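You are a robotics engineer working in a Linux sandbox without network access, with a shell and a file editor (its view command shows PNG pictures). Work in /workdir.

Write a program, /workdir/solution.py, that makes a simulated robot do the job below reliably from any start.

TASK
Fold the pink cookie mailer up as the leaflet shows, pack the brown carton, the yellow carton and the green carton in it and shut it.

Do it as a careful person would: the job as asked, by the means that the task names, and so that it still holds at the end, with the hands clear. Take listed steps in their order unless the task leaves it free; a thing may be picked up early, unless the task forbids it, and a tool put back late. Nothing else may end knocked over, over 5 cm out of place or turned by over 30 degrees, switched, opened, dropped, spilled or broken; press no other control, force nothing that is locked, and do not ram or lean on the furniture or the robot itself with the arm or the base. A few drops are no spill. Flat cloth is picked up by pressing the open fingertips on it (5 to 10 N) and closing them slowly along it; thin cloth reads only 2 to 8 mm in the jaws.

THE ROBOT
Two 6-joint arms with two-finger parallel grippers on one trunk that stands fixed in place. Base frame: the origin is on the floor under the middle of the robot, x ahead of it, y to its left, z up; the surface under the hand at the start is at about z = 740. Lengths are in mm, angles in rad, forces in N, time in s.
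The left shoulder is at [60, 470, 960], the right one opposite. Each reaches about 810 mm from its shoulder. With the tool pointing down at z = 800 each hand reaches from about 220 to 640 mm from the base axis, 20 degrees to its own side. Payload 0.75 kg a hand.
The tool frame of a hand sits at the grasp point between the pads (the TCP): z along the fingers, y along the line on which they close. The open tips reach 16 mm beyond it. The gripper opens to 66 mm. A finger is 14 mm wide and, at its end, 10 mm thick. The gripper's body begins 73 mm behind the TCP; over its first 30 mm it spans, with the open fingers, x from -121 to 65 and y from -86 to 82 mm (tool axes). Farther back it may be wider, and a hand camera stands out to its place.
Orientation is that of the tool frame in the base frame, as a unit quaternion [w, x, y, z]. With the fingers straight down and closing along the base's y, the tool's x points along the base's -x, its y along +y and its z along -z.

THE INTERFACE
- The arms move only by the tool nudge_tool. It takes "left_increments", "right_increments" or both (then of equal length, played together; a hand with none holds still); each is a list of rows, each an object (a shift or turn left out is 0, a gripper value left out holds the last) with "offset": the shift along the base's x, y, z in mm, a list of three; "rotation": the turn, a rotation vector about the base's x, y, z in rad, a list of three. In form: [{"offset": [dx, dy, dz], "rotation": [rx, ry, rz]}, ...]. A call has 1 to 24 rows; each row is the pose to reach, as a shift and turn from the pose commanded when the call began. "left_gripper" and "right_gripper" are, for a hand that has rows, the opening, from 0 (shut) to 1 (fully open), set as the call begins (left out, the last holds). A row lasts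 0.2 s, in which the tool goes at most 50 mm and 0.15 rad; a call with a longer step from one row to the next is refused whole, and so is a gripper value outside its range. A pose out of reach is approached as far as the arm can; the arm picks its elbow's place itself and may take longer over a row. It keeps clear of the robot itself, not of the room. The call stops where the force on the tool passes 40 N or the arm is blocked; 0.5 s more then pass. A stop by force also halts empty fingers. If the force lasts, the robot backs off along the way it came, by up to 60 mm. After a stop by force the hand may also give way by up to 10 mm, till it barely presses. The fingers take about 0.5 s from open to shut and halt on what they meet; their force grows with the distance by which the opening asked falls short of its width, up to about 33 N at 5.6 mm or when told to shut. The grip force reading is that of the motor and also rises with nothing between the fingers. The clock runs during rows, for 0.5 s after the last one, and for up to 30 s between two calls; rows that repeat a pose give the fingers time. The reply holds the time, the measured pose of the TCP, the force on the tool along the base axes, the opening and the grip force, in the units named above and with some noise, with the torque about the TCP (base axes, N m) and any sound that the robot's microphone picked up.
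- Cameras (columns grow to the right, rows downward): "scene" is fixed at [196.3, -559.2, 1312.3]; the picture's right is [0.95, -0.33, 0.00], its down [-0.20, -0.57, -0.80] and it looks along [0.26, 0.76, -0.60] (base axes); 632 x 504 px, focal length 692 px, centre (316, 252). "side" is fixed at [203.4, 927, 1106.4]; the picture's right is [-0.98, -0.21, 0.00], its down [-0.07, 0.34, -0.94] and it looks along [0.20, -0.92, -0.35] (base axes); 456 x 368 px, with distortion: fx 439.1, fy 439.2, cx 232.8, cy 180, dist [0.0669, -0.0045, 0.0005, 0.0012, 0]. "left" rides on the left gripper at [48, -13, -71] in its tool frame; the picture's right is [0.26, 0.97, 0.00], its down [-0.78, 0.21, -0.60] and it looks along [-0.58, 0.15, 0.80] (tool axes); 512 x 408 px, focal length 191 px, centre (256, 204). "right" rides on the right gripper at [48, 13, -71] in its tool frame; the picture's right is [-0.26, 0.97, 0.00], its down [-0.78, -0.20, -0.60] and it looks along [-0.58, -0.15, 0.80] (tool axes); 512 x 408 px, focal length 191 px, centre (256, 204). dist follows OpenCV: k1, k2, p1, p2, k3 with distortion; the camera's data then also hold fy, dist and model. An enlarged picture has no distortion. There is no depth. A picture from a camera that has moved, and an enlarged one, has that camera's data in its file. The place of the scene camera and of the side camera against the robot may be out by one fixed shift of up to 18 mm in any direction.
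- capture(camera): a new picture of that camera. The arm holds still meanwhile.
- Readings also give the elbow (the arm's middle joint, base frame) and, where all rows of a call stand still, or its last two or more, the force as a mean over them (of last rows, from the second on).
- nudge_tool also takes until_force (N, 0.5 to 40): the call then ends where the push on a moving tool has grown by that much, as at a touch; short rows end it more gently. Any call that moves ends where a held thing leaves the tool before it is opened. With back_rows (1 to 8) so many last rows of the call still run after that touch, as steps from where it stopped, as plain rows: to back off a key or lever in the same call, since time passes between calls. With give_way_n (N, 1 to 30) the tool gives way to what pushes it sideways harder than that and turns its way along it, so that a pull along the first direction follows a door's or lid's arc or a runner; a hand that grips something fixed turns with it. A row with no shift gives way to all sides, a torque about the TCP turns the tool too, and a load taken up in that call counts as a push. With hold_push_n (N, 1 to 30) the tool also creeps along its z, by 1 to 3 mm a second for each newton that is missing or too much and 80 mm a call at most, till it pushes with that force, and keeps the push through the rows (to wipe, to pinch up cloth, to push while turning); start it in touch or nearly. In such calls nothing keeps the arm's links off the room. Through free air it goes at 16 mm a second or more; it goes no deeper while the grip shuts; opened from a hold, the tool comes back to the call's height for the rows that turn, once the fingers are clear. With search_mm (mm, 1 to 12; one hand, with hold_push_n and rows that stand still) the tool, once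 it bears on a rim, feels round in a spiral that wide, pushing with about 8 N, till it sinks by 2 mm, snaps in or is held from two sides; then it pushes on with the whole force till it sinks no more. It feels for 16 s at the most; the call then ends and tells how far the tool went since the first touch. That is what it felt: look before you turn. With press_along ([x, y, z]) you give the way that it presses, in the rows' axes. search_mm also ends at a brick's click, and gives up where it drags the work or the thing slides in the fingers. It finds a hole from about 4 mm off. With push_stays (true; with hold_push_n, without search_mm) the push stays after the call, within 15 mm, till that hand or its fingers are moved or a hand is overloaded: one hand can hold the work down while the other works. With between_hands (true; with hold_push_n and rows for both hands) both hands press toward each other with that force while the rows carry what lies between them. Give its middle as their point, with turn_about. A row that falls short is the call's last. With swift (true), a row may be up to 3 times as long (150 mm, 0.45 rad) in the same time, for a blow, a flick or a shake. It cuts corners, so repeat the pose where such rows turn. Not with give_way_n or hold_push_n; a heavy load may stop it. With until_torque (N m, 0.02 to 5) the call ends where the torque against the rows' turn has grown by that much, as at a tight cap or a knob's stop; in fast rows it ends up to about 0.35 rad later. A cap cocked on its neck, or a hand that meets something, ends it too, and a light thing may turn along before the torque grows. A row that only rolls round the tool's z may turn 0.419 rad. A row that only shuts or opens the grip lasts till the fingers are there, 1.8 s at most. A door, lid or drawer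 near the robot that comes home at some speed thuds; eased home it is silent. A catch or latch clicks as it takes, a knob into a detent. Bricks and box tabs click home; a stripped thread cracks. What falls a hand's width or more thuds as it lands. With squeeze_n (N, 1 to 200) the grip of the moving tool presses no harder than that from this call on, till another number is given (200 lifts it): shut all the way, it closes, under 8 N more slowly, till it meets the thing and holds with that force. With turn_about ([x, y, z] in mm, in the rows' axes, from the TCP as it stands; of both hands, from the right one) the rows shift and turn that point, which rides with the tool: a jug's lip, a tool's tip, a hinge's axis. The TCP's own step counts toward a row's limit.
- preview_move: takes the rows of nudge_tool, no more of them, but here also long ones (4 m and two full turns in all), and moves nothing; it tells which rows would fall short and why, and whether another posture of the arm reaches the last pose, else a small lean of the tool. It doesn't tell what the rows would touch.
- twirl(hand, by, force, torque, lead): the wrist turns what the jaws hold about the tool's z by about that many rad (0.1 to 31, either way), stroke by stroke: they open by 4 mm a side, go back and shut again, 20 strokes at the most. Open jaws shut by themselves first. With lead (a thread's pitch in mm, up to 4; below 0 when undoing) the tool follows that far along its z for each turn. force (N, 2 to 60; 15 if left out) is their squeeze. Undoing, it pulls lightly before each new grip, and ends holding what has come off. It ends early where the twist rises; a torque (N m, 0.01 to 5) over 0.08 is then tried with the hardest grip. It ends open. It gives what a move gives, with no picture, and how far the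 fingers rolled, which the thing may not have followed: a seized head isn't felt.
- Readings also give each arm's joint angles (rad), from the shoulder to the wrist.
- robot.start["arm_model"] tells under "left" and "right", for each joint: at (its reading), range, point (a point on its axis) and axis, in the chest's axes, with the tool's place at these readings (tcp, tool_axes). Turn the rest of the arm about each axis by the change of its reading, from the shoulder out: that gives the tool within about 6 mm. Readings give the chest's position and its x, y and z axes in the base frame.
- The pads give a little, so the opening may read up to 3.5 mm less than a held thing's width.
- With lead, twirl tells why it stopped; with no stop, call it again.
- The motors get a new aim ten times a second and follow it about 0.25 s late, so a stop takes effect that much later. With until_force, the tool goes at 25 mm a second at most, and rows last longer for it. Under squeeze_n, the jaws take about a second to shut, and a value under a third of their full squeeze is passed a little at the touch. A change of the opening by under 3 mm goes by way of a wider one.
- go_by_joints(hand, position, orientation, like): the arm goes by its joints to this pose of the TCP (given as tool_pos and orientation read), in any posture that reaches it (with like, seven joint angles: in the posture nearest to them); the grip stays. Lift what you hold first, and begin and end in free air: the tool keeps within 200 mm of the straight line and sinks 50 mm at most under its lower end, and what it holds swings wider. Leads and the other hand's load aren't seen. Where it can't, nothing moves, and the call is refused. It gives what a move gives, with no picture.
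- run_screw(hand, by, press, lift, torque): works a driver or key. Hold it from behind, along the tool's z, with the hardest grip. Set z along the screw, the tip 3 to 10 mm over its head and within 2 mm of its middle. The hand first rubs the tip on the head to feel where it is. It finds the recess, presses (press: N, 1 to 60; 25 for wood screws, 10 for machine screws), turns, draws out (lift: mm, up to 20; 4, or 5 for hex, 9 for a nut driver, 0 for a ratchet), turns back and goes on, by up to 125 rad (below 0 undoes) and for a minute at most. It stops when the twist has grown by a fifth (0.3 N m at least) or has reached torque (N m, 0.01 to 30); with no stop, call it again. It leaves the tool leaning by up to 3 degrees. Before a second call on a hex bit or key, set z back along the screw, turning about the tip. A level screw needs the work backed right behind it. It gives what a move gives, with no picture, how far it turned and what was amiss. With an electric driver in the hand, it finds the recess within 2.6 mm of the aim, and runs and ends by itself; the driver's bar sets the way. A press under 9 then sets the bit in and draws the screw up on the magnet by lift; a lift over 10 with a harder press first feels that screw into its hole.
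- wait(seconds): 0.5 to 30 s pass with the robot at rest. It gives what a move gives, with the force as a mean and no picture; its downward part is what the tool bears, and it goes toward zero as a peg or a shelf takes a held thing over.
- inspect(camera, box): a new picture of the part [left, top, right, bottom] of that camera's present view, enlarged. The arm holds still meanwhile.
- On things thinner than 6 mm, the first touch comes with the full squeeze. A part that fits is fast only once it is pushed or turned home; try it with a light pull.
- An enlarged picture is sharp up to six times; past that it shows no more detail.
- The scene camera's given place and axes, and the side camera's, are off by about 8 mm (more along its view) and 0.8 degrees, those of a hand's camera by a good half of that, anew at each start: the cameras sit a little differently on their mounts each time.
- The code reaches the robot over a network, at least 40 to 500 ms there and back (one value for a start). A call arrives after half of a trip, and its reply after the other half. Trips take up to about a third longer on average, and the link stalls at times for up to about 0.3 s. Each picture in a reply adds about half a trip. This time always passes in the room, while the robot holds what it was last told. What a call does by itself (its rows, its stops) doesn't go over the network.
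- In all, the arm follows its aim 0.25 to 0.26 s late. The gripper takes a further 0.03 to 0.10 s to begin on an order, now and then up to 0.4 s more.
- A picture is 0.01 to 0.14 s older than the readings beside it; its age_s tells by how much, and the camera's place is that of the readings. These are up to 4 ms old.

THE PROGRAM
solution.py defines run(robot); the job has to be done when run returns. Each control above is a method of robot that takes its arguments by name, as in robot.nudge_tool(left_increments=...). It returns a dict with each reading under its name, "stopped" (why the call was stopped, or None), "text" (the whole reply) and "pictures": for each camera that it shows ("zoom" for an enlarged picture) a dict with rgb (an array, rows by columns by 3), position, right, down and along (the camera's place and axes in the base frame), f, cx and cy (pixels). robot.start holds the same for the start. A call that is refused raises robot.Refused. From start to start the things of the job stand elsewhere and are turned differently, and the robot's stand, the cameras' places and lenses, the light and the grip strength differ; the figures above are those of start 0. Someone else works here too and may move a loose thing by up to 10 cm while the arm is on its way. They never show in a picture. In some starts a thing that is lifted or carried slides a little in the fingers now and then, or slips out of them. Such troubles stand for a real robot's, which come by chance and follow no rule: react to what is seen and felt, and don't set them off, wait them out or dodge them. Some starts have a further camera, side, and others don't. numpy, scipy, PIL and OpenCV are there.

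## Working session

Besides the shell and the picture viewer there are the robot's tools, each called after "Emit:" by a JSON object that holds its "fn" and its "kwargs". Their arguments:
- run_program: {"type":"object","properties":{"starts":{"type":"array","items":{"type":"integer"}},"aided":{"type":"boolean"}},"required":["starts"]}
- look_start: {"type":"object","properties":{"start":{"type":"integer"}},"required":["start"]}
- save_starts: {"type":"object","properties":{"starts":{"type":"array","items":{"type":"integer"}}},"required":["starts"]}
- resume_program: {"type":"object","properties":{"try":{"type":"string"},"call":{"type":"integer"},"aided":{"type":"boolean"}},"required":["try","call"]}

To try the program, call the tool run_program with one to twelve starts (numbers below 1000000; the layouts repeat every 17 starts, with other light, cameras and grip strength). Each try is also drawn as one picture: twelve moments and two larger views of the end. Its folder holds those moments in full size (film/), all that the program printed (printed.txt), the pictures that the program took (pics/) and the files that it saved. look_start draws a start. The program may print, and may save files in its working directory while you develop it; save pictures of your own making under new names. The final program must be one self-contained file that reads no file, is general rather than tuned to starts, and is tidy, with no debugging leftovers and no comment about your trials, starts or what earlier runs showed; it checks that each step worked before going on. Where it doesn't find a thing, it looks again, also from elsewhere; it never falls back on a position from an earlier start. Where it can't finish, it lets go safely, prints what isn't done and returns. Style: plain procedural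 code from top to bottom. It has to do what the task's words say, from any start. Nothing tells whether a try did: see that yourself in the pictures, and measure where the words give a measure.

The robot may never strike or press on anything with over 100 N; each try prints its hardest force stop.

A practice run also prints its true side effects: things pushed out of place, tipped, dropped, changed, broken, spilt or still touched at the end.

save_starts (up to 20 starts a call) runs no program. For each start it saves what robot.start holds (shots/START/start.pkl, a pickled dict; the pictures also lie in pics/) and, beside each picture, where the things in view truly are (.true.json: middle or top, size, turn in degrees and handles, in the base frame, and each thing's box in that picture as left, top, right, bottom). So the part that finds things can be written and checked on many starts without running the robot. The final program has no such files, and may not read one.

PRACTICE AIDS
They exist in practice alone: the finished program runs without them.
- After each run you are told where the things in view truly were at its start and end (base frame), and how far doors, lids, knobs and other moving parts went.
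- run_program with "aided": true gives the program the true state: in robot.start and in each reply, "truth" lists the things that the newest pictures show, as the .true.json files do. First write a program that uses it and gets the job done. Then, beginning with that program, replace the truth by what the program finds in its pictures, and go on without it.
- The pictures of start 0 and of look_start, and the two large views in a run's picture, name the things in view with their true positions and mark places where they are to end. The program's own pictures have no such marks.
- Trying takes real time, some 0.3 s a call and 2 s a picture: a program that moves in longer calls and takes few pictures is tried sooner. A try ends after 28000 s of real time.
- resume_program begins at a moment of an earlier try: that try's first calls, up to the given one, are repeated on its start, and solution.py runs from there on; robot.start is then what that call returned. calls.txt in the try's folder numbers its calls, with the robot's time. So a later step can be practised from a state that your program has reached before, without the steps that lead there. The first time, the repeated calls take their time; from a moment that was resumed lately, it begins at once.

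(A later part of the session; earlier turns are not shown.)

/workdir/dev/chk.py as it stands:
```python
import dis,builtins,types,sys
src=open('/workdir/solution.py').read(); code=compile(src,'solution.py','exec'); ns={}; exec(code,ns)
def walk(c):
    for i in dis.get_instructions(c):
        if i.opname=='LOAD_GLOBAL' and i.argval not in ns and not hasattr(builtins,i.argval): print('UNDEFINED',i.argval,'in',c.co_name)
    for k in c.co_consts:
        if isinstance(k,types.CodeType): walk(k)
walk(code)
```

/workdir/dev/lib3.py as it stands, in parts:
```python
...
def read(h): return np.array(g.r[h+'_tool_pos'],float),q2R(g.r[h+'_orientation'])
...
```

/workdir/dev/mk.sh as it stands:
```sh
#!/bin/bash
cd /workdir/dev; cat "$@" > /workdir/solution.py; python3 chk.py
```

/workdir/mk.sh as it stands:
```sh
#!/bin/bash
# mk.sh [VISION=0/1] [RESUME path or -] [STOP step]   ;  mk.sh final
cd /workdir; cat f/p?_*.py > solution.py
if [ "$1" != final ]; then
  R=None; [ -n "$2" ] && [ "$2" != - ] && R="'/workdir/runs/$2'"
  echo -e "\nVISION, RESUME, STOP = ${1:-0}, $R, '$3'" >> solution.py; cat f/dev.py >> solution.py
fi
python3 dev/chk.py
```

```bash
cd /workdir; ls; wc -l f/*.py; ./mk.sh 0; python3 -c "import ast;ast.parse(open('solution.py').read());print('ok')"; cat f/p5_fold.py
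```

```text
__pycache__
dev
f
mk.sh
pics
runs
shots
solution.py
start0
sub.py
v
   131 f/dev.py
   397 f/p1_arms.py
   166 f/p2_model.py
   336 f/p3_calib.py
   293 f/p4_look.py
   122 f/p4_mcartons.py
   404 f/p5_fold.py
   139 f/p6_pack.py
   194 f/p7_shut.py
    79 f/p8_run.py
  2261 total
ok


# ---------------------------------------------------------------- holding and shifting the mailer

HOME = vec(375, 20, 0)
SCOOPING_PLACE = vec(319, 135, 25)
REARING_WAY = (vec(302, 90, 9), vec(298, 20, -19))
BACK_BEND = 165
STROKES = ((15, 24), (11, 21), (7, 17))
WAY_HOME = vec(340, 25, -7)
CLOSING_PLACE = vec(385, 0, -8)


def distance_from(pose):
    """About how far the floor's corners lie from where a pose (x, y, yaw) would have them."""
    return norm(frame()[:2] - pose[:2]) + 2 * abs(wrap(job.yaw - pose[2]))


def holds_card(hand):
    return 1.2 < width(hand) < 4.5


def press_down(hand, u, v, axes, force):
    """Holds flat card down with the shut fingertips."""
    touch = spot((u, v, CARD + 0.6), axes, tip_corner(axes, -UP))
    swing({hand: shifted(touch, z=45)}, {hand: 0})
    confirm(hand)
    move(hand, shifted(touch, z=8), 7, free=True)
    move(hand, [touch, pressing(touch, force)], 3)


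def lift_off(hand, height=80):
    touch = shifted(arms[hand].aim)
    move(hand, [touch, shifted(touch, z=10)], 4)
    move(hand, shifted(touch, v=SIDE[hand] * height / 2, z=height), free=True)


def move_held(hand, waypoints, step, share=0.8):
    """One hand follows waypoints while the other holds the card down and takes up a share of its push."""
    path = through(hand, waypoints, step)
    place, axes, press = arms[OTHER[hand]].aim
    play({hand: path, OTHER[hand]: [(place, axes, press * UP - share * push * vec(1, 1, 0)) for _, _, push in path]})


def seat(hand):
    """Sets the floor on the table by the pinched front wall and notes where the wall is held."""
    move(hand, pressing(arms[hand].aim, 6))
    job.grasp = where(hand)[1:] - (0, CARD / 2)


def carry(hand, goal, grasp):
    """Shifts the mailer to a pose; grasp() gives the waypoint of the hand that holds it."""
    start, waypoints = frame(), []
    for k in (0.25, 0.5, 0.75, 1):
        set_frame(*(start + k * (goal - start)))
        waypoints.append(grasp())
    move(hand, waypoints, 12)


def unpinch(hand):
    move(hand, shifted(arms[hand].aim), grip=50)
    move(hand, shifted(arms[hand].aim, back=60), free=True)
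    move(hand, shifted(arms[hand].aim, v=SIDE[hand] * 70, z=50), free=True)


def pinch_front(hand, v=55, lean=20, height=28):
    """Takes hold of the upright front wall and brings the mailer home by it; returns the grasp."""
    axes = tool_axes(hand, 0, lean, 90)

    def astride():
        return spot((-53, SIDE[hand] * v, height), axes)

    def grasp():
        return spot((-51.4, job.grasp[0], job.grasp[1] + CARD / 2), axes)

    swing({hand: shifted(astride(), back=60)}, {hand: 50})
    confirm(hand)
    move(hand, astride(), 12, free=True)
    settle(hand)
    move(hand, pressing(astride(), 2), grip=0)
    need(holds_card(hand), "the front wall isn't in the fingers")
    seat(hand)
    carry(hand, HOME, grasp)
    look([OTHER[hand]])
    job.grasp[0] = where(hand)[1]
    return grasp


def slide_blank():
    """Both hands press on the flat blank and slide it to where its front edge can be scooped up."""
    start, press = frame(), 13
    shift = SCOOPING_PLACE - start
    shift[2] = wrap(shift[2])
    shift *= min(1, 65 / max(abs(shift[2]), 1))

    def on_way(point, k):
        x, y, yaw = start + k * shift
        return vec(x, y, TABLE) + rz(yaw) @ point

    def awkwardness(hand, point, axes):
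        cost = -0.1 * abs(point[1])
        for k in (0, 0.5, 1):
            place = on_way(point, k) - axes @ tip_corner(axes, -UP)
            q, bulk = posture(hand, place, axes), hand_points(hand, 0) @ axes.T + place
            cost += 500 if q is None else 300 * max(0, q[1] - 1.05)
            cost += 3 * max(0, 280 - place[0]) + 0.3 * max(0, place[0] - 450)
            cost += 8 * max(0, 12 - gap_to_blocks(bulk, STAND).min()) + 8 * max(0, bulk[:, 0].max() - 570)
        return cost

    points, axes = {}, {}
    for hand in HANDS:
        s = SIDE[hand] * np.sign(cos(start[2] + shift[2] / 2))
        choice = [(vec(u, s * v, CARD + 0.6), tool_axes(hand, *leaning))
                  for leaning in ((0, 18, 0), (15, 18, 0), (0, 22, 90))
                  for u, v in ((25, 180), (25, 125), (78, 112), (160, 105), (80, 60), (150, 60))]
        points[hand], axes[hand] = min(choice, key=lambda way: awkwardness(hand, *way))

    def both(*stages):
        """Each stage: share of the way, height, press, and pull along the way."""
        waypoints = {hand: [] for hand in HANDS}
        for hand, point in points.items():
            way = on_way(point, 1) - on_way(point, 0)
            for k, height, down, pull in stages:
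                place = on_way(point, k) + height * UP - axes[hand] @ tip_corner(axes[hand], -UP)
                waypoints[hand].append((place, axes[hand], pull * way / max(norm(way), 10) - down * UP))
        return waypoints

    swing({hand: path[0] for hand, path in both((0, 70, 0, 0)).items()}, {hand: 0 for hand in HANDS})
    confirm("left")
    move_both(both((0, 8, 0, 0)), 12, free=True)
    move_both(both((0, 0, 0, 0), (0, 0, press, 0)), 3)
    move_both(both(*[(k, 0, press, 0.4 * press) for k in np.linspace(0, 1, 6)]), 9)
    move_both(both((1, 0, press, 0), (1, 0, 0, 0), (1, 10, 0, 0)), 5)
    set_frame(*(start + shift))
    move_both(both((1, 90, 0, 0)), 30, free=True)


# ---------------------------------------------------------------- front wall and back wall

def scoop_front():
    """One pad of the open right hand catches the front wall's edge and lifts it by friction."""
    hand, start = "right", job.angles["front"]
    axes = rz(8) @ tool_axes(hand, -4, 33, -90)
    corner = vec(tip_corner(axes, -UP)[0], -OPEN / 2 * np.sign(axes[0, 1]), 14)
    edge, under = -51.4 - 57.4 * cos(start), np.clip(57.4 * sin(start), 0, 14)
    height = max(57.4 * sin(start) - under, 0)

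    def pad(u, z, push=0, lift=0):
        return spot((u, np.interp(u, (-90, -55), (-46, -58)), z), axes, corner, vec(push, 0, lift))

    swing({hand: pad(-120, 70)}, {hand: OPEN})
    move(hand, pad(edge - 7, height + 7), 7, free=True)
    move(hand, pad(edge - 6, height + 3), 2, free=True)
    settle(hand)
    if start < 4:
        move(hand, [pad(edge - 6, 1), pad(edge - 6, 1, 0, -5)], 2)
        move_held(hand, [pad(edge, 1, 3, -6), pad(edge + 1, 1, 8, -8), pad(edge + 1, 1, 8, -20)], 4)
    else:
        move_held(hand, [pad(edge - 3, height + 2), pad(edge + 1, height + 2, 7, -2)], 4)
    under = max(under - 2, 0)
    move_held(hand, [pad(-51.4 - 56.4 * cos(a), 57.4 * sin(a) - under, np.interp(a, (0, 30, 65), (8, 6.5, 4)),
                         np.interp(a, (0, 20, 65), (1, 2, -2))) for a in np.linspace(start, 65, 14)], 6)
    move_held(hand, [pad(-66, 46 - under / 2, 4, -3), pad(-55, 38, 5, -2), pad(-42, 35, 6, -3)], 6)
    move_held(hand, [pad(-60, 38), pad(-100, 38), pad(-108, 40), pad(-108, 100)], 12)
    expect({"front": 57})


def rearing(angle, pitch, push=0, turn=0):
    """The right hand on the front wall, with the floor reared up about the back crease."""
    floor, wall = ry(angle), ry(pitch)
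    target = vec(51.4, 0, CARD / 2) + floor @ vec(-102.8, 0, 0) + wall @ vec(0, *job.grasp)
    return spot(target, wall @ tool_axes("right", 0, 22, -90), force=floor @ vec(push, 0, turn))


def reared(angle, push, turn=0):
    return rearing(angle, np.interp(angle, (0, 90, 130, 170), (19, 15, 33, 55)), push, turn)


def overbend_back():
    """The left hand presses the reared floor far down, so that the back wall will spring back to upright."""
    def on_floor(angle, press, gap=0):
        outward = ry(angle) @ -UP
        target = vec(51.4, 45, CARD / 2) + ry(angle) @ vec(-42, 0, 0) + (10.5 + gap) * outward
        return spot(target, tool_axes("left", -14, 20, -160), vec(0, 0, 7), -press * outward)

    def both(angles):
        play({"left": [on_floor(a, np.interp(a, (130, 155), (3, 14))) for a in angles],
              "right": [reared(a, np.interp(a, (130, 160), (8, 3)), 2) for a in angles]})

    clear = shifted(on_floor(130, 0, 25), u=-30, v=130, z=90)
    swing({"left": clear})
    move("left", [shifted(on_floor(130, 0, 25), u=-10, z=30), on_floor(130, 0, 8)], 25, free=True)
    move("left", on_floor(130, 3), 4)
    both(np.linspace(130, BACK_BEND, 12))
    dwell(6)
    both(np.linspace(BACK_BEND, 130, 7))
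    move("left", [on_floor(130, 0, 25), clear], 25)


def front_is_started():
    return job.angles["front"] > 33


def raise_front_and_back():
    """Raises the front wall, then creases the back wall by rearing the floor up over it."""
    hand, other = "right", "left"
    flat = job.angles["back"] < 20
    if flat:
        press_down(other, 20, -13, tool_axes(other, 20, 35, 90), 16)
    else:
        press_down(other, 0, 125, tool_axes(other, 0, 12, -160), 16)
    look([hand])
    for _ in range(3):
        if front_is_started() or flat and distance_from(SCOOPING_PLACE) > 40:
            break
        scoop_front()
        look([hand])
    if not front_is_started():
        return lift_off(other)

    job.grasp = vec(-62, 27)
    goal = rearing(0, 0)
    swing({hand: shifted(goal, u=-25, z=60)}, {hand: OPEN})
    move(hand, shifted(goal, u=-25, z=-5), 12, free=True)
    move_held(hand, [shifted(goal, u=-10, z=-5), shifted(goal, u=10), shifted(goal, u=28)], 8)
    move(hand, pressing(goal, 2), 9, grip=0)
    need(holds_card(hand), "the front wall isn't in the fingers")
    lift_off(other)
    swing({other: parked(other)})
    seat(hand)

    for pose in REARING_WAY:
        carry(hand, pose, lambda: rearing(0, np.interp(job.origin[1], (90, 140), (19, 0))))
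    expect({"front": 109})
    look([other])
    job.grasp[0] = where(hand)[1] if abs(where(hand)[1] - job.grasp[0]) > 3 else job.grasp[0]
    need(holds_card(hand), "the front wall has slipped from the fingers")

    upright = [reared(a, np.interp(a, (0, 70, 90), (2, 4, 17)), min(3.5, a / 12)) for a in range(6, 91, 6)]
    if flat:
        press_down(other, 96, 72, tool_axes(other, 14, 25, 0), 18)
        move_held(hand, upright, 8, share=0)
        lift_off(other, 20)
        move(other, spot((110, 230, 150), tool_axes(other, 0, 15, 0)), free=True)
    else:
        move(hand, upright, 8)
    move(hand, [reared(a, np.interp(a, (90, 110, 130), (17, 12, 8)), 4) for a in np.linspace(96, 130, 7)], 8)
    overbend_back()
    move(hand, [reared(a, np.interp(a, (80, 100, 130), (0, 6, 7))) for a in np.linspace(130, 50, 12)], 12)
    carry(hand, WAY_HOME, lambda: rearing(45, 10))
    move(hand, [rearing(a, a / 5) for a in (35, 20, 10, 0)], 12)
    carry(hand, HOME, lambda: rearing(0, 0))
    unpinch(hand)
    expect({"front": 37, "back": 84})


def crease_front():
    """Bends the front wall far over, so that it springs back to upright."""
    hand, other, top = "right", "left", 158
    if job.angles["front"] > 62 and distance_from(HOME) > 30:
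        pinch_front(hand)
        unpinch(hand)
    press_down(other, 0, 125, tool_axes(other, 0, 12, -160), 18)

    def pad(angle, radius, push):
        target = (-51.4 - radius * cos(angle) - 8 * sin(angle) ** 2, -30, 1.3 + radius * sin(angle) - 2 * cos(angle))
        axes = tool_axes(hand, np.interp(angle, (70, top), (0, -8)), 10, -165)
        return spot(target, axes, force=max(push, 0) * vec(sin(angle), 0, cos(angle)))

    def at_edge(angle):
        target = (-59.4 - 57.4 * cos(angle), -30, max(57.4 * sin(angle) - 19, 7))
        return spot(target, tool_axes(hand, 0, 10, -165))

    start = min(job.angles["front"], 50)
    swing({hand: shifted(at_edge(start), u=-10, z=70)}, {hand: 0})
    move(hand, shifted(at_edge(start), u=-10), 12, free=True)
    move_held(hand, [at_edge(a) for a in np.linspace(start, 58, 5)]
              + [pad(a, np.interp(a, (40, 70, 110, top), (45, 36, 42, 46)), (a - 60) / 13)
                 for a in np.linspace(51, top, 14)], 8)
    dwell(10)
    move_held(hand, [pad(a, 48, (a - 85) / 9.3) for a in np.linspace(top, 70, 6)], 12)
    move(hand, shifted(arms[hand].aim, z=60), free=True)
    lift_off(other, 70)
    expect({"front": 88})


# ---------------------------------------------------------------- ears and side walls

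def fold_ear(hand, wall):
    """The shut fingers sweep an ear far in, so that it springs back to square."""
    s, k = SIDE[hand], 1 if wall == "back" else -1
    sweep = []
    for angle in np.linspace(-35, 145, 13):
        if wall == "back":
            tilt = job.angles["back"] + np.interp(angle, (0, 40, 90, 145), (0, 6, 0, -12))
            height = np.interp(angle, (0, 50), (30, 17))
            axes = tool_axes(hand, np.interp(angle, (0, 60), (10, -5)), 50, -70)
        else:
            tilt, height, axes = 88, 20, tool_axes(hand, 0, 20, -165)
        up, inward, outward = vec(k * cos(tilt), 0, sin(tilt)), vec(-k * sin(tilt), 0, cos(tilt)), vec(0, s, 0)
        along = outward * cos(angle) + inward * sin(angle)
        onward = inward * cos(angle) - outward * sin(angle)
        target = vec(k * 51.4, s * 90, 1.3) + up * height + along * np.interp(angle, (25, 60), (35, 31)) - 11 * onward
        sweep.append(spot(target, axes, force=onward * np.clip(angle / 50, 0, 3)))
    swing({hand: shifted(sweep[0], v=s * 60, z=70)}, {hand: 0})
    move(hand, [shifted(sweep[0], v=s * 25, z=20), sweep[0]], 15, free=True)
    move(hand, sweep, 9)
    dwell(4)
    back = [shifted(waypoint) for waypoint in sweep[-2:5:-2]]
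    move(hand, back + [shifted(sweep[6], v=s * 45, z=25), shifted(sweep[6], v=s * 70, z=70)], 14)
    expect({f"{hand} {wall} ear": 84})


def ear_is_in(hand, wall):
    return job.angles[f"{hand} {wall} ear"] > 60


def fold_ears(hand):
    pinch_front(OTHER[hand])
    for wall in ("back", "front"):
        if not ear_is_in(hand, wall):
            fold_ear(hand, wall)
    unpinch(OTHER[hand])


def at_side(hand, v, z, lean=0, back=-12, u=0, press=0):
    """The fingers beside or astride a side wall, v from the middle."""
    axes = tool_axes(hand, back, lean, 2 * lean - 180)
    return spot((u, SIDE[hand] * v, z), axes, force=-press * UP)


def tipped(waypoint, angle, v):
    """A waypoint turned about a line on the table that runs along u."""
    turn, pivot = job.axes @ rx(angle) @ job.axes.T, to_base((0, v, 0))
    return pivot + turn @ (waypoint[0] - pivot), turn @ waypoint[1], ZERO


def roll_side(hand, grasp):
    """Gets under the side panel while the other hand tips the mailer, raises it and rolls it over."""
    s, other = SIDE[hand], OTHER[hand]
    pivot, tip = (93, 15) if side_is_shut(other) else (213, 10)

    def finger(v, z, lean=0):
        pitch = -12 * (1 - lean / 45)
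        return at_side(hand, v, z, lean, pitch, 2 + pitch * 0.7 * min(z, 60) / 60)

    def raising(angle, radius, lean):
        return finger(93 + radius * cos(angle), 1 + radius * sin(angle), lean)

    tipping = [tipped(grasp(), s * angle, -s * pivot) for angle in np.linspace(0, tip, 9)]
    swing({hand: finger(265, 90, 45)}, {hand: 0})
    move(other, tipping[::4], 10)
    move(hand, [finger(240, 48, 45), finger(192, 30, 45)], 15, free=True)
    play({hand: line(arms[hand].aim, raising(22, 90, 45), count=8), other: tipping[-2::-1]})
    move(hand, [raising(40, 88, 45), raising(55, 88, 45), raising(70, 88, 30), raising(85, 88, 12),
                raising(95, 86, 0)], 8)
    move(hand, line(finger(86, 87), finger(112, 87), count=3), 50, grip=52)
    move(hand, [finger(95, 86), finger(82, 76), finger(74, 60), finger(74, 18)], 8)
    expect({f"{hand} outer": 90, f"{hand} top": 97, f"{hand} inner": 45,
            f"{hand} front ear": 90, f"{hand} back ear": 90})


def click_side(hand):
    """Squeezes the inner wall against the outer one and strokes its tab down into the slot; tells if it holds."""
    for _ in range(3):
        for opening, v, z in ((36, 80, 20), (22, 85, 23), (0, 89, 26)):
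            move(hand, at_side(hand, v, z), 3, grip=opening, squeeze_n=200)
        move(hand, at_side(hand, 89, 26, press=15), 3)
        for squeeze, z in STROKES:
            set_grip(hand, 0, squeeze_n=squeeze)
            move(hand, at_side(hand, 89, z, press=15), 2)
        move(hand, at_side(hand, 86, 16), grip=34, squeeze_n=200)
        move(hand, at_side(hand, 88, 16), grip=0, squeeze_n=3)
        holds = 5 < width(hand) < 12.5
        if holds:
            break
    move(hand, at_side(hand, 88, 24), grip=40, squeeze_n=200)
    move(hand, at_side(hand, 89, 100, u=-10), free=True)
    return holds


def press_side(hand):
    """Presses on the wall's top, which drives the tab all the way home."""
    top = at_side(hand, 88, 62, u=-3)
    move(hand, shifted(top, z=18), grip=0, free=True)
    move(hand, [shifted(top, z=4), top, pressing(top, 12)], 4)
    move(hand, pressing(top, 22), 4)
    move(hand, [shifted(top, z=1), shifted(top, z=40)], 10)
    move(hand, shifted(top, v=SIDE[hand] * 90, z=80), free=True)


def side_is_shut(hand):
    return job.angles[hand + " outer"] > 80 and job.angles[hand + " top"] + job.angles[hand + " inner"] > 160


def shut_side(hand):
    other = OTHER[hand]
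    grasp = pinch_front(other, 40, 27, 35)
    roll_side(hand, grasp)
    holds = click_side(hand)
    expect({f"{hand} top": 92, f"{hand} inner": 87, "back": 86, "front": 90})
    if holds:
        press_side(hand)
    unpinch(other)
```

```bash
cd /workdir; cat f/p1_arms.py f/p2_model.py
```

```text
"""Folds the pink cookie mailer, packs the three cartons in it and shuts it.

The program looks at the mailer, takes the next step that it still needs, and looks again.

Lengths are in mm, forces in N, angles in degrees and joint angles in rad. The mailer's frame
stands on the table under the middle of its floor: u toward the lid, v to the left, z up.
A waypoint is (place of the TCP, tool axes, force to exert), all in the base frame.
"""
import collections
import itertools
import math
import re
from types import SimpleNamespace

import cv2
import numpy as np
from scipy.optimize import least_squares
from scipy.spatial.transform import Rotation

HANDS = ("left", "right")
SIDE = {"left": 1, "right": -1}
OTHER = {"left": "right", "right": "left"}
TABLE = 740.0
OPEN = 66.0
UP = np.array([0.0, 0.0, 1.0])
ZERO = np.zeros(3)
TIP = np.array([0.0, 0.0, 14.0])
FINGERS_DOWN = np.diag([-1.0, 1.0, -1.0])

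job = SimpleNamespace()
arms = {hand: SimpleNamespace() for hand in HANDS}


class Trouble(Exception):
    """A step can't go on as planned."""


def need(ok, why):
    if not ok:
        raise Trouble(why)


# ---------------------------------------------------------------- geometry

def vec(*values):
    return np.array(values, float)


def norm(v):
    return float(np.linalg.norm(v))


def sin(angle):
    return math.sin(math.radians(angle))


def cos(angle):
    return math.cos(math.radians(angle))


def wrap(angle, period=360):
    return (angle + period / 2) % period - period / 2


def rotation(v):
    x, y, z = v
    angle = math.sqrt(x * x + y * y + z * z) + 1e-12
    k = np.array([[0, -z, y], [z, 0, -x], [-y, x, 0]]) / angle
    return np.eye(3) + math.sin(angle) * k + (1 - math.cos(angle)) * k @ k


def rotvec(axes):
    return Rotation.from_matrix(axes).as_rotvec()


def rx(angle):
    return rotation([math.radians(angle), 0, 0])


def ry(angle):
    return rotation([0, math.radians(angle), 0])


def rz(angle):
    return rotation([0, 0, math.radians(angle)])


def tool_axes(hand, back, out, roll):
    """Fingers down, rolled, then the wrist leant out to its own side and back from the robot."""
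    return ry(back) @ rx(-SIDE[hand] * out) @ rz(SIDE[hand] * roll) @ FINGERS_DOWN


def tip_corner(axes, toward):
    """The corner of the shut fingertips that leads in a direction, in tool axes."""
    x, y, _ = toward @ axes
    return vec(7 * np.sign(x) * (abs(x) > 0.03), 9.7 * np.sign(y) * (abs(y) > 0.03), 14)


# ---------------------------------------------------------------- the arms

JOINTS = [0, 1, 3, 4, 5, 6]
FRICTION = vec(3.2, 8.3, 7.3, 3.5, 4.3, 3) * 1e-3    # rad by which a joint trails its command
SAG = vec(0, 3.1, 2.6, 14, 9, 0) * 1e-3              # rad per N m of the arm's own weight
GIVE = vec(8, 3.5, 3.5, 8, 6.5, 15) * 1e-6           # rad per N mm of outer load
MASSES = vec(0.8, 0.35, 0.4, 0.12, 0.55)


def chain(hand, q):
    """The TCP, the tool axes, and each joint's axis and point, at these joint angles."""
    at, axes, points, tcp, tool = arms[hand].model
    turn, shift = np.eye(3), job.chest
    joint_axes, joint_points = [], []
    for angle, axis, point in zip(q - at, axes, points):
        joint_axes.append(turn @ axis)
        joint_points.append(turn @ point + shift)
        step = rotation(axis * angle)
        shift = shift + turn @ (point - step @ point)
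        turn = turn @ step
    return turn @ tcp + shift, turn @ tool, np.array(joint_axes), np.array(joint_points)


def jacobian(hand, q):
    place, axes, joint_axes, points = chain(hand, q)
    return place, axes, np.vstack([np.cross(joint_axes, place - points).T, joint_axes.T])


def slack(hand, q):
    """How far a command has to lead the joints: against weight, and either way against friction."""
    place, axes, joint_axes, points = chain(hand, q)
    centres = np.vstack([(points[1:4] + points[2:5]) / 2, points[5], place + axes @ vec(-12, 0, -115)])
    torque = np.zeros(6)
    for j in range(1, 6):
        lever = centres[j - 1:] - points[j]
        moment = joint_axes[j, 0] * lever[:, 1] - joint_axes[j, 1] * lever[:, 0]
        torque[j] = moment @ MASSES[j - 1:] * 9.81e-3
    return SAG * torque, FRICTION + vec(0, 1.6e-3 * abs(torque[1]), 0, 0, 0, 0)


def true_pose(hand, q, fix=None):
    """Where the tool truly is. fix: offsets of the joints, the camera's mount and the shoulder."""
    fix = arms[hand].fix if fix is None else fix
    place, axes = chain(hand, q + fix[:6])[:2]
    return place + fix[12:], axes


def joints_for(hand, place, axes, q):
    """The joint readings, near q, at which the tool truly has this pose."""
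    fix = arms[hand].fix
    q = q + fix[:6]
    for _ in range(40):
        now, now_axes, jac = jacobian(hand, q)
        error = np.r_[place - fix[12:] - now, 200 * rotvec(axes @ now_axes.T)]
        if norm(error) < 0.02:
            break
        jac[3:] *= 200
        step = np.linalg.solve(jac.T @ jac + 10 * np.eye(6), jac.T @ error)
        q = q + step * min(1, 0.4 / np.abs(step).max())
    return q - fix[:6]


def posture(hand, place, axes):
    """Joint readings for a pose, elbow bent and wrist not flipped; None if it is out of reach."""
    arm = arms[hand]
    x, y, _ = place - job.chest - arm.model[2][0]
    heading = -SIDE[hand] * math.atan2(y, x)
    upright = vec(heading, 0.3, 1.5, 0, 1.35, heading)
    for seed in (arm.q, None):
        seed = joints_for(hand, place, FINGERS_DOWN, upright) if seed is None else seed
        q = joints_for(hand, place, axes, seed)
        if q[4] < 0:
            flipped = q * vec(1, 1, 1, 1, -1, 1) + vec(0, 0, 0, math.pi, 0, math.pi)
            q = joints_for(hand, place, axes, flipped)
        q = wrap(q, 2 * math.pi)
        inside = (q > arm.limits[:, 0] + 0.05).all() and (q < arm.limits[:, 1] - 0.03).all()
        if inside and q[2] > 0.25 and q[4] > 0 and norm(true_pose(hand, q)[0] - place) < 0.2:
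            return q
    return None


def read_joints(hand):
    return np.array(job.reading[hand + "_joint angles"])[JOINTS]


def read_pose(hand):
    w, x, y, z = job.reading[hand + "_orientation"]
    return np.array(job.reading[hand + "_tool_pos"], float), Rotation.from_quat([x, y, z, w]).as_matrix()


def measured(hand):
    return true_pose(hand, read_joints(hand))


def width(hand):
    return job.reading[hand + "_grip_width"]


def call(control, **arguments):
    try:
        reply = getattr(job.robot, control)(**arguments)
    except job.robot.Refused as refusal:
        raise Trouble(f"{control} was refused: {refusal}")
    if "left_tool_pos" in reply:
        job.reading = reply
    return reply


def take_up_from_here():
    """Goes on from the poses that the hands stand in; what they are commanded to is no longer known well."""
    for hand, arm in arms.items():
        arm.q, arm.aim = read_joints(hand), (*measured(hand), ZERO)
        arm.lead, arm.bend, arm.lost = np.zeros(6), np.zeros(6), True


def regain(hand):
    """A move by the joints to where the hand is makes its command known again."""
    arm = arms[hand]
    q = arm.q + slack(hand, arm.q)[0]
    place, axes = chain(hand, q)[:2]
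    x, y, z, w = Rotation.from_matrix(axes).as_quat()
    try:
        call("go_by_joints", hand=hand, position=place.tolist(), orientation=[w, x, y, z],
             like=np.insert(q, 2, 0).tolist())
        arm.sent, arm.offset, arm.lost = (place, axes), UP.copy(), False
    except Trouble as trouble:
        print(trouble)


def set_up(robot):
    job.robot, job.reading = robot, robot.start
    job.chest = np.array(robot.start["chest position"], float)
    job.cameras = dict(robot.start["pictures"])
    for hand, arm in arms.items():
        model = robot.start["arm_model"][hand]
        axes = np.array(model["axis"])[JOINTS]
        left, _, right = np.linalg.svd(np.array(model["tool_axes"]).T)
        arm.model = (np.array(model["at"])[JOINTS], axes / np.linalg.norm(axes, axis=1)[:, None],
                     np.array(model["point"])[JOINTS], np.array(model["tcp"]), left @ right)
        arm.limits = np.array(model["range"])[JOINTS]
        place, tool = read_pose(hand)
        camera = job.cameras[hand]
        arm.mount = (tool.T @ (camera["position"] - place), camera_axes(camera) @ tool)
        arm.sent, arm.fix, arm.offset, arm.opening = (place, tool), np.zeros(15), UP.copy(), OPEN
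    take_up_from_here()
    for arm in arms.values():
        arm.lost = False


# ---------------------------------------------------------------- moving

def line(start, end, step=30, count=None, turn=0.12):
    """Waypoints from one to another, the first left out."""
    (p0, a0, f0), (p1, a1, f1) = start, end
    spin = rotvec(a1 @ a0.T)
    length = norm(p1 - p0) + 0.7 * norm(f1 - f0)
    count = count or max(1, math.ceil(length / step), math.ceil(norm(spin) / turn))
    return [(p0 + (p1 - p0) * k, rotation(spin * k) @ a0, f0 + (f1 - f0) * k)
            for k in np.arange(1, count + 1) / count]


def through(hand, waypoints, step):
    path, last = [], arms[hand].aim
    for waypoint in waypoints if isinstance(waypoints, list) else [waypoints]:
        path += line(last, waypoint, step)
        last = waypoint
    return path


def commands(hand, path):
    """Poses to command so that the soft arm follows a path, and whether it ends with a slow move."""
    arm, poses = arms[hand], []
    bent, travel = arm.q + arm.bend, np.zeros(6)
    for place, axes, force in path:
        arm.q = joints_for(hand, place + arm.offset, axes, arm.q)
        arm.bend = GIVE * (jacobian(hand, arm.q)[2].T @ np.r_[force, np.cross(axes @ TIP, force)])
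        step = arm.q + arm.bend - bent
        bent = bent + step
        arm.lead = np.clip(arm.lead + step / 0.0015, -1, 1)
        sag, friction = slack(hand, arm.q)
        command = np.clip(bent + sag + friction * arm.lead, *(arm.limits + (0.015, -0.015)).T)
        poses.append((*chain(hand, command)[:2], ZERO))
        travel = np.where(travel * step >= 0, travel + step, step)
        if norm(place - arm.aim[0]) > 0.5:
            arm.heading = (place - arm.aim[0]) / norm(place - arm.aim[0])
        arm.aim = place, axes, force
    return poses, np.abs(step).max() < 0.02 and (np.abs(travel[:3]) > 0.002).any()


def send(rows, grips, options):
    """Plays rows of commanded poses in calls of the length allowed; returns why it stopped, if it did."""
    for first in range(0, max(map(len, rows.values())), 24):
        arguments = dict(options)
        for hand, poses in rows.items():
            place, axes = arms[hand].sent
            arguments[hand + "_increments"] = [
                {"offset": (p - place).tolist(), "rotation": rotvec(a @ axes.T).tolist()}
                for p, a, _ in poses[first:first + 24]]
            if hand in grips:
                arguments[hand + "_gripper"] = grips[hand] / OPEN
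        reply = call("nudge_tool", **arguments)
        if reply["stopped"]:
            for hand, arm in arms.items():
                arm.sent = read_pose(hand)
            return reply["stopped"]
        short = re.search(r"\w+ hand out of reach.*?row (\d+)", reply["text"])
        for hand, poses in rows.items():
            arms[hand].sent = poses[first:first + (int(short[1]) if short else 24)][-1][:2]
        if short:
            return short[0]
    return None


def play(paths, grips=None, free=False, again=True, **options):
    """Moves the hands along their paths together. free: they touch nothing, so what is missed is learnt."""
    grips = grips or {}
    count = max(map(len, paths.values()))
    paths = {hand: path + [path[-1]] * (count - len(path)) for hand, path in paths.items()}
    plans = {hand: commands(hand, path) for hand, path in paths.items()}
    rows = {hand: [(*arms[hand].sent, ZERO)] for hand in paths}
    for i in range(count):
        parts = max(len(line(rows[hand][-1], plans[hand][0][i], 48, turn=0.145)) for hand in paths)
        for hand in paths:
            rows[hand] += line(rows[hand][-1], plans[hand][0][i], count=parts)
    for hand, opening in grips.items():
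        arms[hand].opening = opening
    stopped = send({hand: poses[1:] for hand, poses in rows.items()}, grips, options)
    if stopped:
        rest = {hand: paths.get(hand, [arms[hand].aim]) for hand in HANDS}
        take_up_from_here()
        need(again and "left the tool" in stopped and not job.carrying, stopped)
        misses = [sum(norm(paths[hand][i][0] - measured(hand)[0]) for hand in paths) for i in range(count)]
        done = int(np.argmin(misses))
        rest = {hand: path[min(done, len(path) - 1):] + path[-1:] for hand, path in rest.items()}
        return play(rest, grips, False, False, **options)
    for hand, (_, slow) in plans.items():
        arm = arms[hand]
        if free and slow and not arm.aim[2].any():
            miss = np.clip(arm.aim[0] - measured(hand)[0], -4, 4)
            arm.offset = np.clip(arm.offset + 0.5 * miss, -12, 12)
    return job.reading


def move(hand, waypoints, step=30, grip=None, **options):
    return play({hand: through(hand, waypoints, step)}, {} if grip is None else {hand: grip}, **options)


def move_both(waypoints, step, **options):
    return play({hand: through(hand, waypoints[hand], step) for hand in HANDS}, **options)


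def set_grip(hand, opening, **options):
    return play({hand: [arms[hand].aim]}, {hand: opening}, **options)


def swing(goals, grips=None):
    """Takes hands through free air to their goals, all joints turning evenly."""
    paths = {}
    for hand, goal in goals.items():
        if arms[hand].lost:
            regain(hand)
        start, end = arms[hand].q, posture(hand, *goal[:2])
        need(end is not None, f"the {hand} hand can't reach {np.round(goal[0])}")
        probe = [(*true_pose(hand, start + (end - start) * k), ZERO) for k in np.linspace(0, 1, 7)]
        pace = max(max(norm(b[0] - a[0]) / 44, norm(rotvec(b[1] @ a[1].T)) / 0.13)
                   for a, b in zip(probe, probe[1:]))
        count = max(1, math.ceil(6 * pace), math.ceil(np.abs(end - start).max() / 0.16))
        paths[hand] = [(*true_pose(hand, start + (end - start) * k), ZERO)
                       for k in np.arange(1, count + 1) / count]
    play(paths, grips, free=True)


def settle(hand):
    """Comes up to the aim again from the same side, with the command corrected, till the tool is on it."""
    arm = arms[hand]
    place, axes, _ = arm.aim
    for _ in range(2):
        miss = place - measured(hand)[0]
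        if norm(miss) < 1.6:
            break
        arm.offset = np.clip(arm.offset + 0.8 * miss, -14, 14)
        play({hand: [(place - back * arm.heading, axes, ZERO) for back in (8, 8, 4, 1.5, 0)]})


def dwell(seconds):
    """A crease that is held bent for a while springs back less."""
    call("wait", seconds=seconds)


def shifted(waypoint, u=0, v=0, z=0, back=0):
    """A waypoint without force, shifted along the mailer's axes and back along the fingers."""
    place, axes, _ = waypoint
    return place + job.axes @ vec(u, v, z) - back * axes[:, 2], axes, ZERO


def pressing(waypoint, force):
    return waypoint[0], waypoint[1], -force * UP


# ---------------------------------------------------------------- the mailer and the cartons

CARD = 2.7
CARTON = vec(72, 40, 28)
COLOURS = ("brown", "yellow", "green")


def build_panels():
    """name -> (parent, point on the crease, the crease's axis, outline), in the flat blank."""
    def mirrored(points):
        return points + [(u, -v) for u, v in points[::-1]]

    panels = {
        "floor": (None, None, None, mirrored([(-51.4, 93.2), (51.4, 93.2)])),
        "front": ("floor", (-51.4, 0), (0, 1),
                  mirrored([(-51.4, 90), (-108.8, 90), (-108.8, 10.5), (-101, 7.5), (-98, 0)])),
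        "back": ("floor", (51.4, 0), (0, -1), mirrored([(51.4, 90), (109.4, 90)])),
        "lid": ("back", (109.4, 0), (0, -1), mirrored([(109.4, 82.6), (201.3, 82.6), (201.4, 84), (208.8, 84)])),
        "tuck": ("lid", (208.8, 0), (0, -1), mirrored(
            [(208.8, 78.4), (237, 78.4), (244.8, 77.2), (253.8, 71.2), (257.7, 65.2), (259.6, 56.8)])),
    }
    ear = [(54.3, 90), (54.3, 133.3), (58.2, 137.2), (90.9, 137.2), (105.3, 111.7), (106.8, 90)]
    wing = [(111.6, 82.6), (113.7, 93.7), (119.7, 104.2), (130.2, 114.7), (141.6, 123.7), (153.3, 131.2),
            (183.9, 131.2), (201.3, 84), (201.3, 82.6)]
    outer = [(-51.4, 93.2), (-52.5, 99.7), (-52.5, 151.6), (52.5, 151.6), (52.5, 99.7), (51.4, 93.2)]
    top = [(-48.3, 151.6), (-48, 158.3), (48, 158.3), (48.3, 151.6)]
    inner = [(-48, 158.3), (-45, 213.3), (-9, 213.3), (-7.5, 216.3), (7.5, 216.3), (9, 213.3), (45, 213.3),
             (48, 158.3)]
    for side, s in SIDE.items():
        for name, parent, crease, outline in (
                ("front ear", "front", 90, [(-u, v) for u, v in ear]), ("back ear", "back", 90, ear),
                ("wing", "lid", 82.2, wing), ("outer", "floor", 93.2, outer),
                ("top", side + " outer", 151.4, top), ("inner", side + " top", 158.3, inner)):
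            panels[f"{side} {name}"] = (parent, (0, s * crease), (s, 0), [(u, s * v) for u, v in outline])
    return panels


PANELS = build_panels()


def panel_frames(angles):
    """name -> (turn, shift) that takes a panel from the flat blank to its folded place."""
    frames = {"floor": (np.eye(3), ZERO)}
    for name, (parent, point, axis, _) in PANELS.items():
        if parent:
            turn, shift = frames[parent]
            pivot = vec(*point, CARD / 2)
            fold = rotation(vec(*axis, 0) * math.radians(angles[name]))
            frames[name] = (turn @ fold, shift + turn @ (pivot - fold @ pivot))
    return frames


def panel_edges(step):
    """Points along the panels' outlines: panel, place, outward normal, and "crease", "slit" or "rim"."""
    outlines = {name: np.array(panel[3], np.float32) for name, panel in PANELS.items()}

    def on_card(point):
        return any(cv2.pointPolygonTest(o, tuple(map(float, point)), False) >= 0 for o in outlines.values())

    found = []
    for name, outline in outlines.items():
        for a, b in zip(outline, np.roll(outline, -1, 0)):
            length = norm(b - a)
            if length < 5:
                continue
            normal = vec(b[1] - a[1], a[0] - b[0]) / length
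            if cv2.pointPolygonTest(outline, tuple(map(float, (a + b) / 2 + 0.3 * normal)), False) > 0:
                normal = -normal
            count = max(1, int(length / step))
            for point in a + np.outer((np.arange(count) + 0.5) / count, b - a):
                kind = "crease" if on_card(point + normal) else "slit" if on_card(point + 5 * normal) else "rim"
                found.append((name, vec(*point, CARD), vec(*normal, 0), kind))
    return found


RIM = np.array([point for _, point, _, kind in panel_edges(5) if kind == "rim"])
RIM_NORMALS = np.array([normal for _, _, normal, kind in panel_edges(5) if kind == "rim"])


def set_frame(x, y, yaw):
    job.origin, job.yaw, job.axes = vec(x, y, TABLE), yaw, rz(yaw)


def frame():
    return vec(*job.origin[:2], job.yaw)


def to_base(points):
    return np.asarray(points, float) @ job.axes.T + job.origin


def to_mailer(points):
    return (points - job.origin) @ job.axes


def spot(target, axes, point=TIP, force=ZERO):
    """The waypoint that puts a point of the tool on a target; the rest is in the mailer's frame."""
    axes = job.axes @ axes
    return to_base(target) - axes @ point, axes, job.axes @ force


def where(hand, point=TIP):
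    """Where a point of the tool is, in the mailer's frame."""
    place, axes = measured(hand)
    return to_mailer(place + axes @ point)


# ---------------------------------------------------------------- the hand's bulk

def hand_blocks(hand, opening):
    """The hand as blocks (low corner, high corner) in tool axes; the fingers come first."""
    blocks = []
    for z0, z1, x0, x1, thick in ((0, 14, -9, 8, 9.7), (-15, 0, -15, 11, 13), (-32, -15, -22, 15, 19),
                                  (-57, -32, -30, 27, 27), (-73, -57, -22, 20, 27)):
        blocks.append(((x0, opening / 2, z0), (x1, opening / 2 + thick, z1)))
        blocks.append(((x0, -opening / 2 - thick, z0), (x1, -opening / 2, z1)))
    y = -13 * SIDE[hand]
    return np.array(blocks + [
        ((-24, -82, -97), (20, 82, -73)), ((-42, -82, -101), (32, 82, -95)), ((20, y - 13, -93), (65, y + 13, -68)),
        ((-121, -23, -138), (-68, 23, -93)), ((-70, -20, -136), (-40, 20, -112)),
        ((-44, -24, -132), (16, 24, -86)), ((-32, -32, -235), (32, 32, -130))], float)


def block_edges(low, high, step=9):
    """Points along the edges of a block."""
    ticks = [np.linspace(a, b, max(2, math.ceil((b - a) / step) + 1)) for a, b in zip(low, high)]
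    points = np.stack(np.meshgrid(*ticks), -1).reshape(-1, 3)
    return points[((points == low) | (points == high)).sum(1) >= 2]


def gap_to_blocks(points, blocks):
    """Distance from each point to each block; below 0 inside."""
    over = np.maximum(blocks[:, 0] - points[:, None], points[:, None] - blocks[:, 1])
    return np.linalg.norm(np.maximum(over, 0), axis=2) + np.minimum(over.max(2), 0)


STAND = np.array([[(-200, -560, 775), (187, 560, 848)]], float)


CARTON_EDGES = block_edges(-CARTON / 2, CARTON / 2)


def hand_points(hand, opening):
    return np.vstack([block_edges(*block, 20) for block in hand_blocks(hand, opening)])


def room(hand, waypoint, opening, obstacles):
    """The least gap between a hand at a waypoint and the robot's stand or any of the given points."""
    place, axes, _ = waypoint
    to_stand = gap_to_blocks(hand_points(hand, opening) @ axes.T + place, STAND).min()
    return min(to_stand, gap_to_blocks((obstacles - place) @ axes, hand_blocks(hand, opening)).min())


def mailer_points():
    """Points along the outlines of all panels, in the base frame."""
    points = []
    for name, (turn, shift) in panel_frames(job.angles).items():
        outline = np.c_[PANELS[name][3], np.full(len(PANELS[name][3]), CARD / 2)]
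        for a, b in zip(outline, np.roll(outline, -1, 0)):
            points.append(np.linspace(a, b, math.ceil(norm(b - a) / 10), endpoint=False) @ turn.T + shift)
    return to_base(np.vstack(points))


def carton_points(pose):
    """Points along the edges of a carton that lies at (x, y, yaw) on the table."""
    return CARTON_EDGES @ rz(pose[2]).T + vec(*pose[:2], TABLE + CARTON[2] / 2)
```

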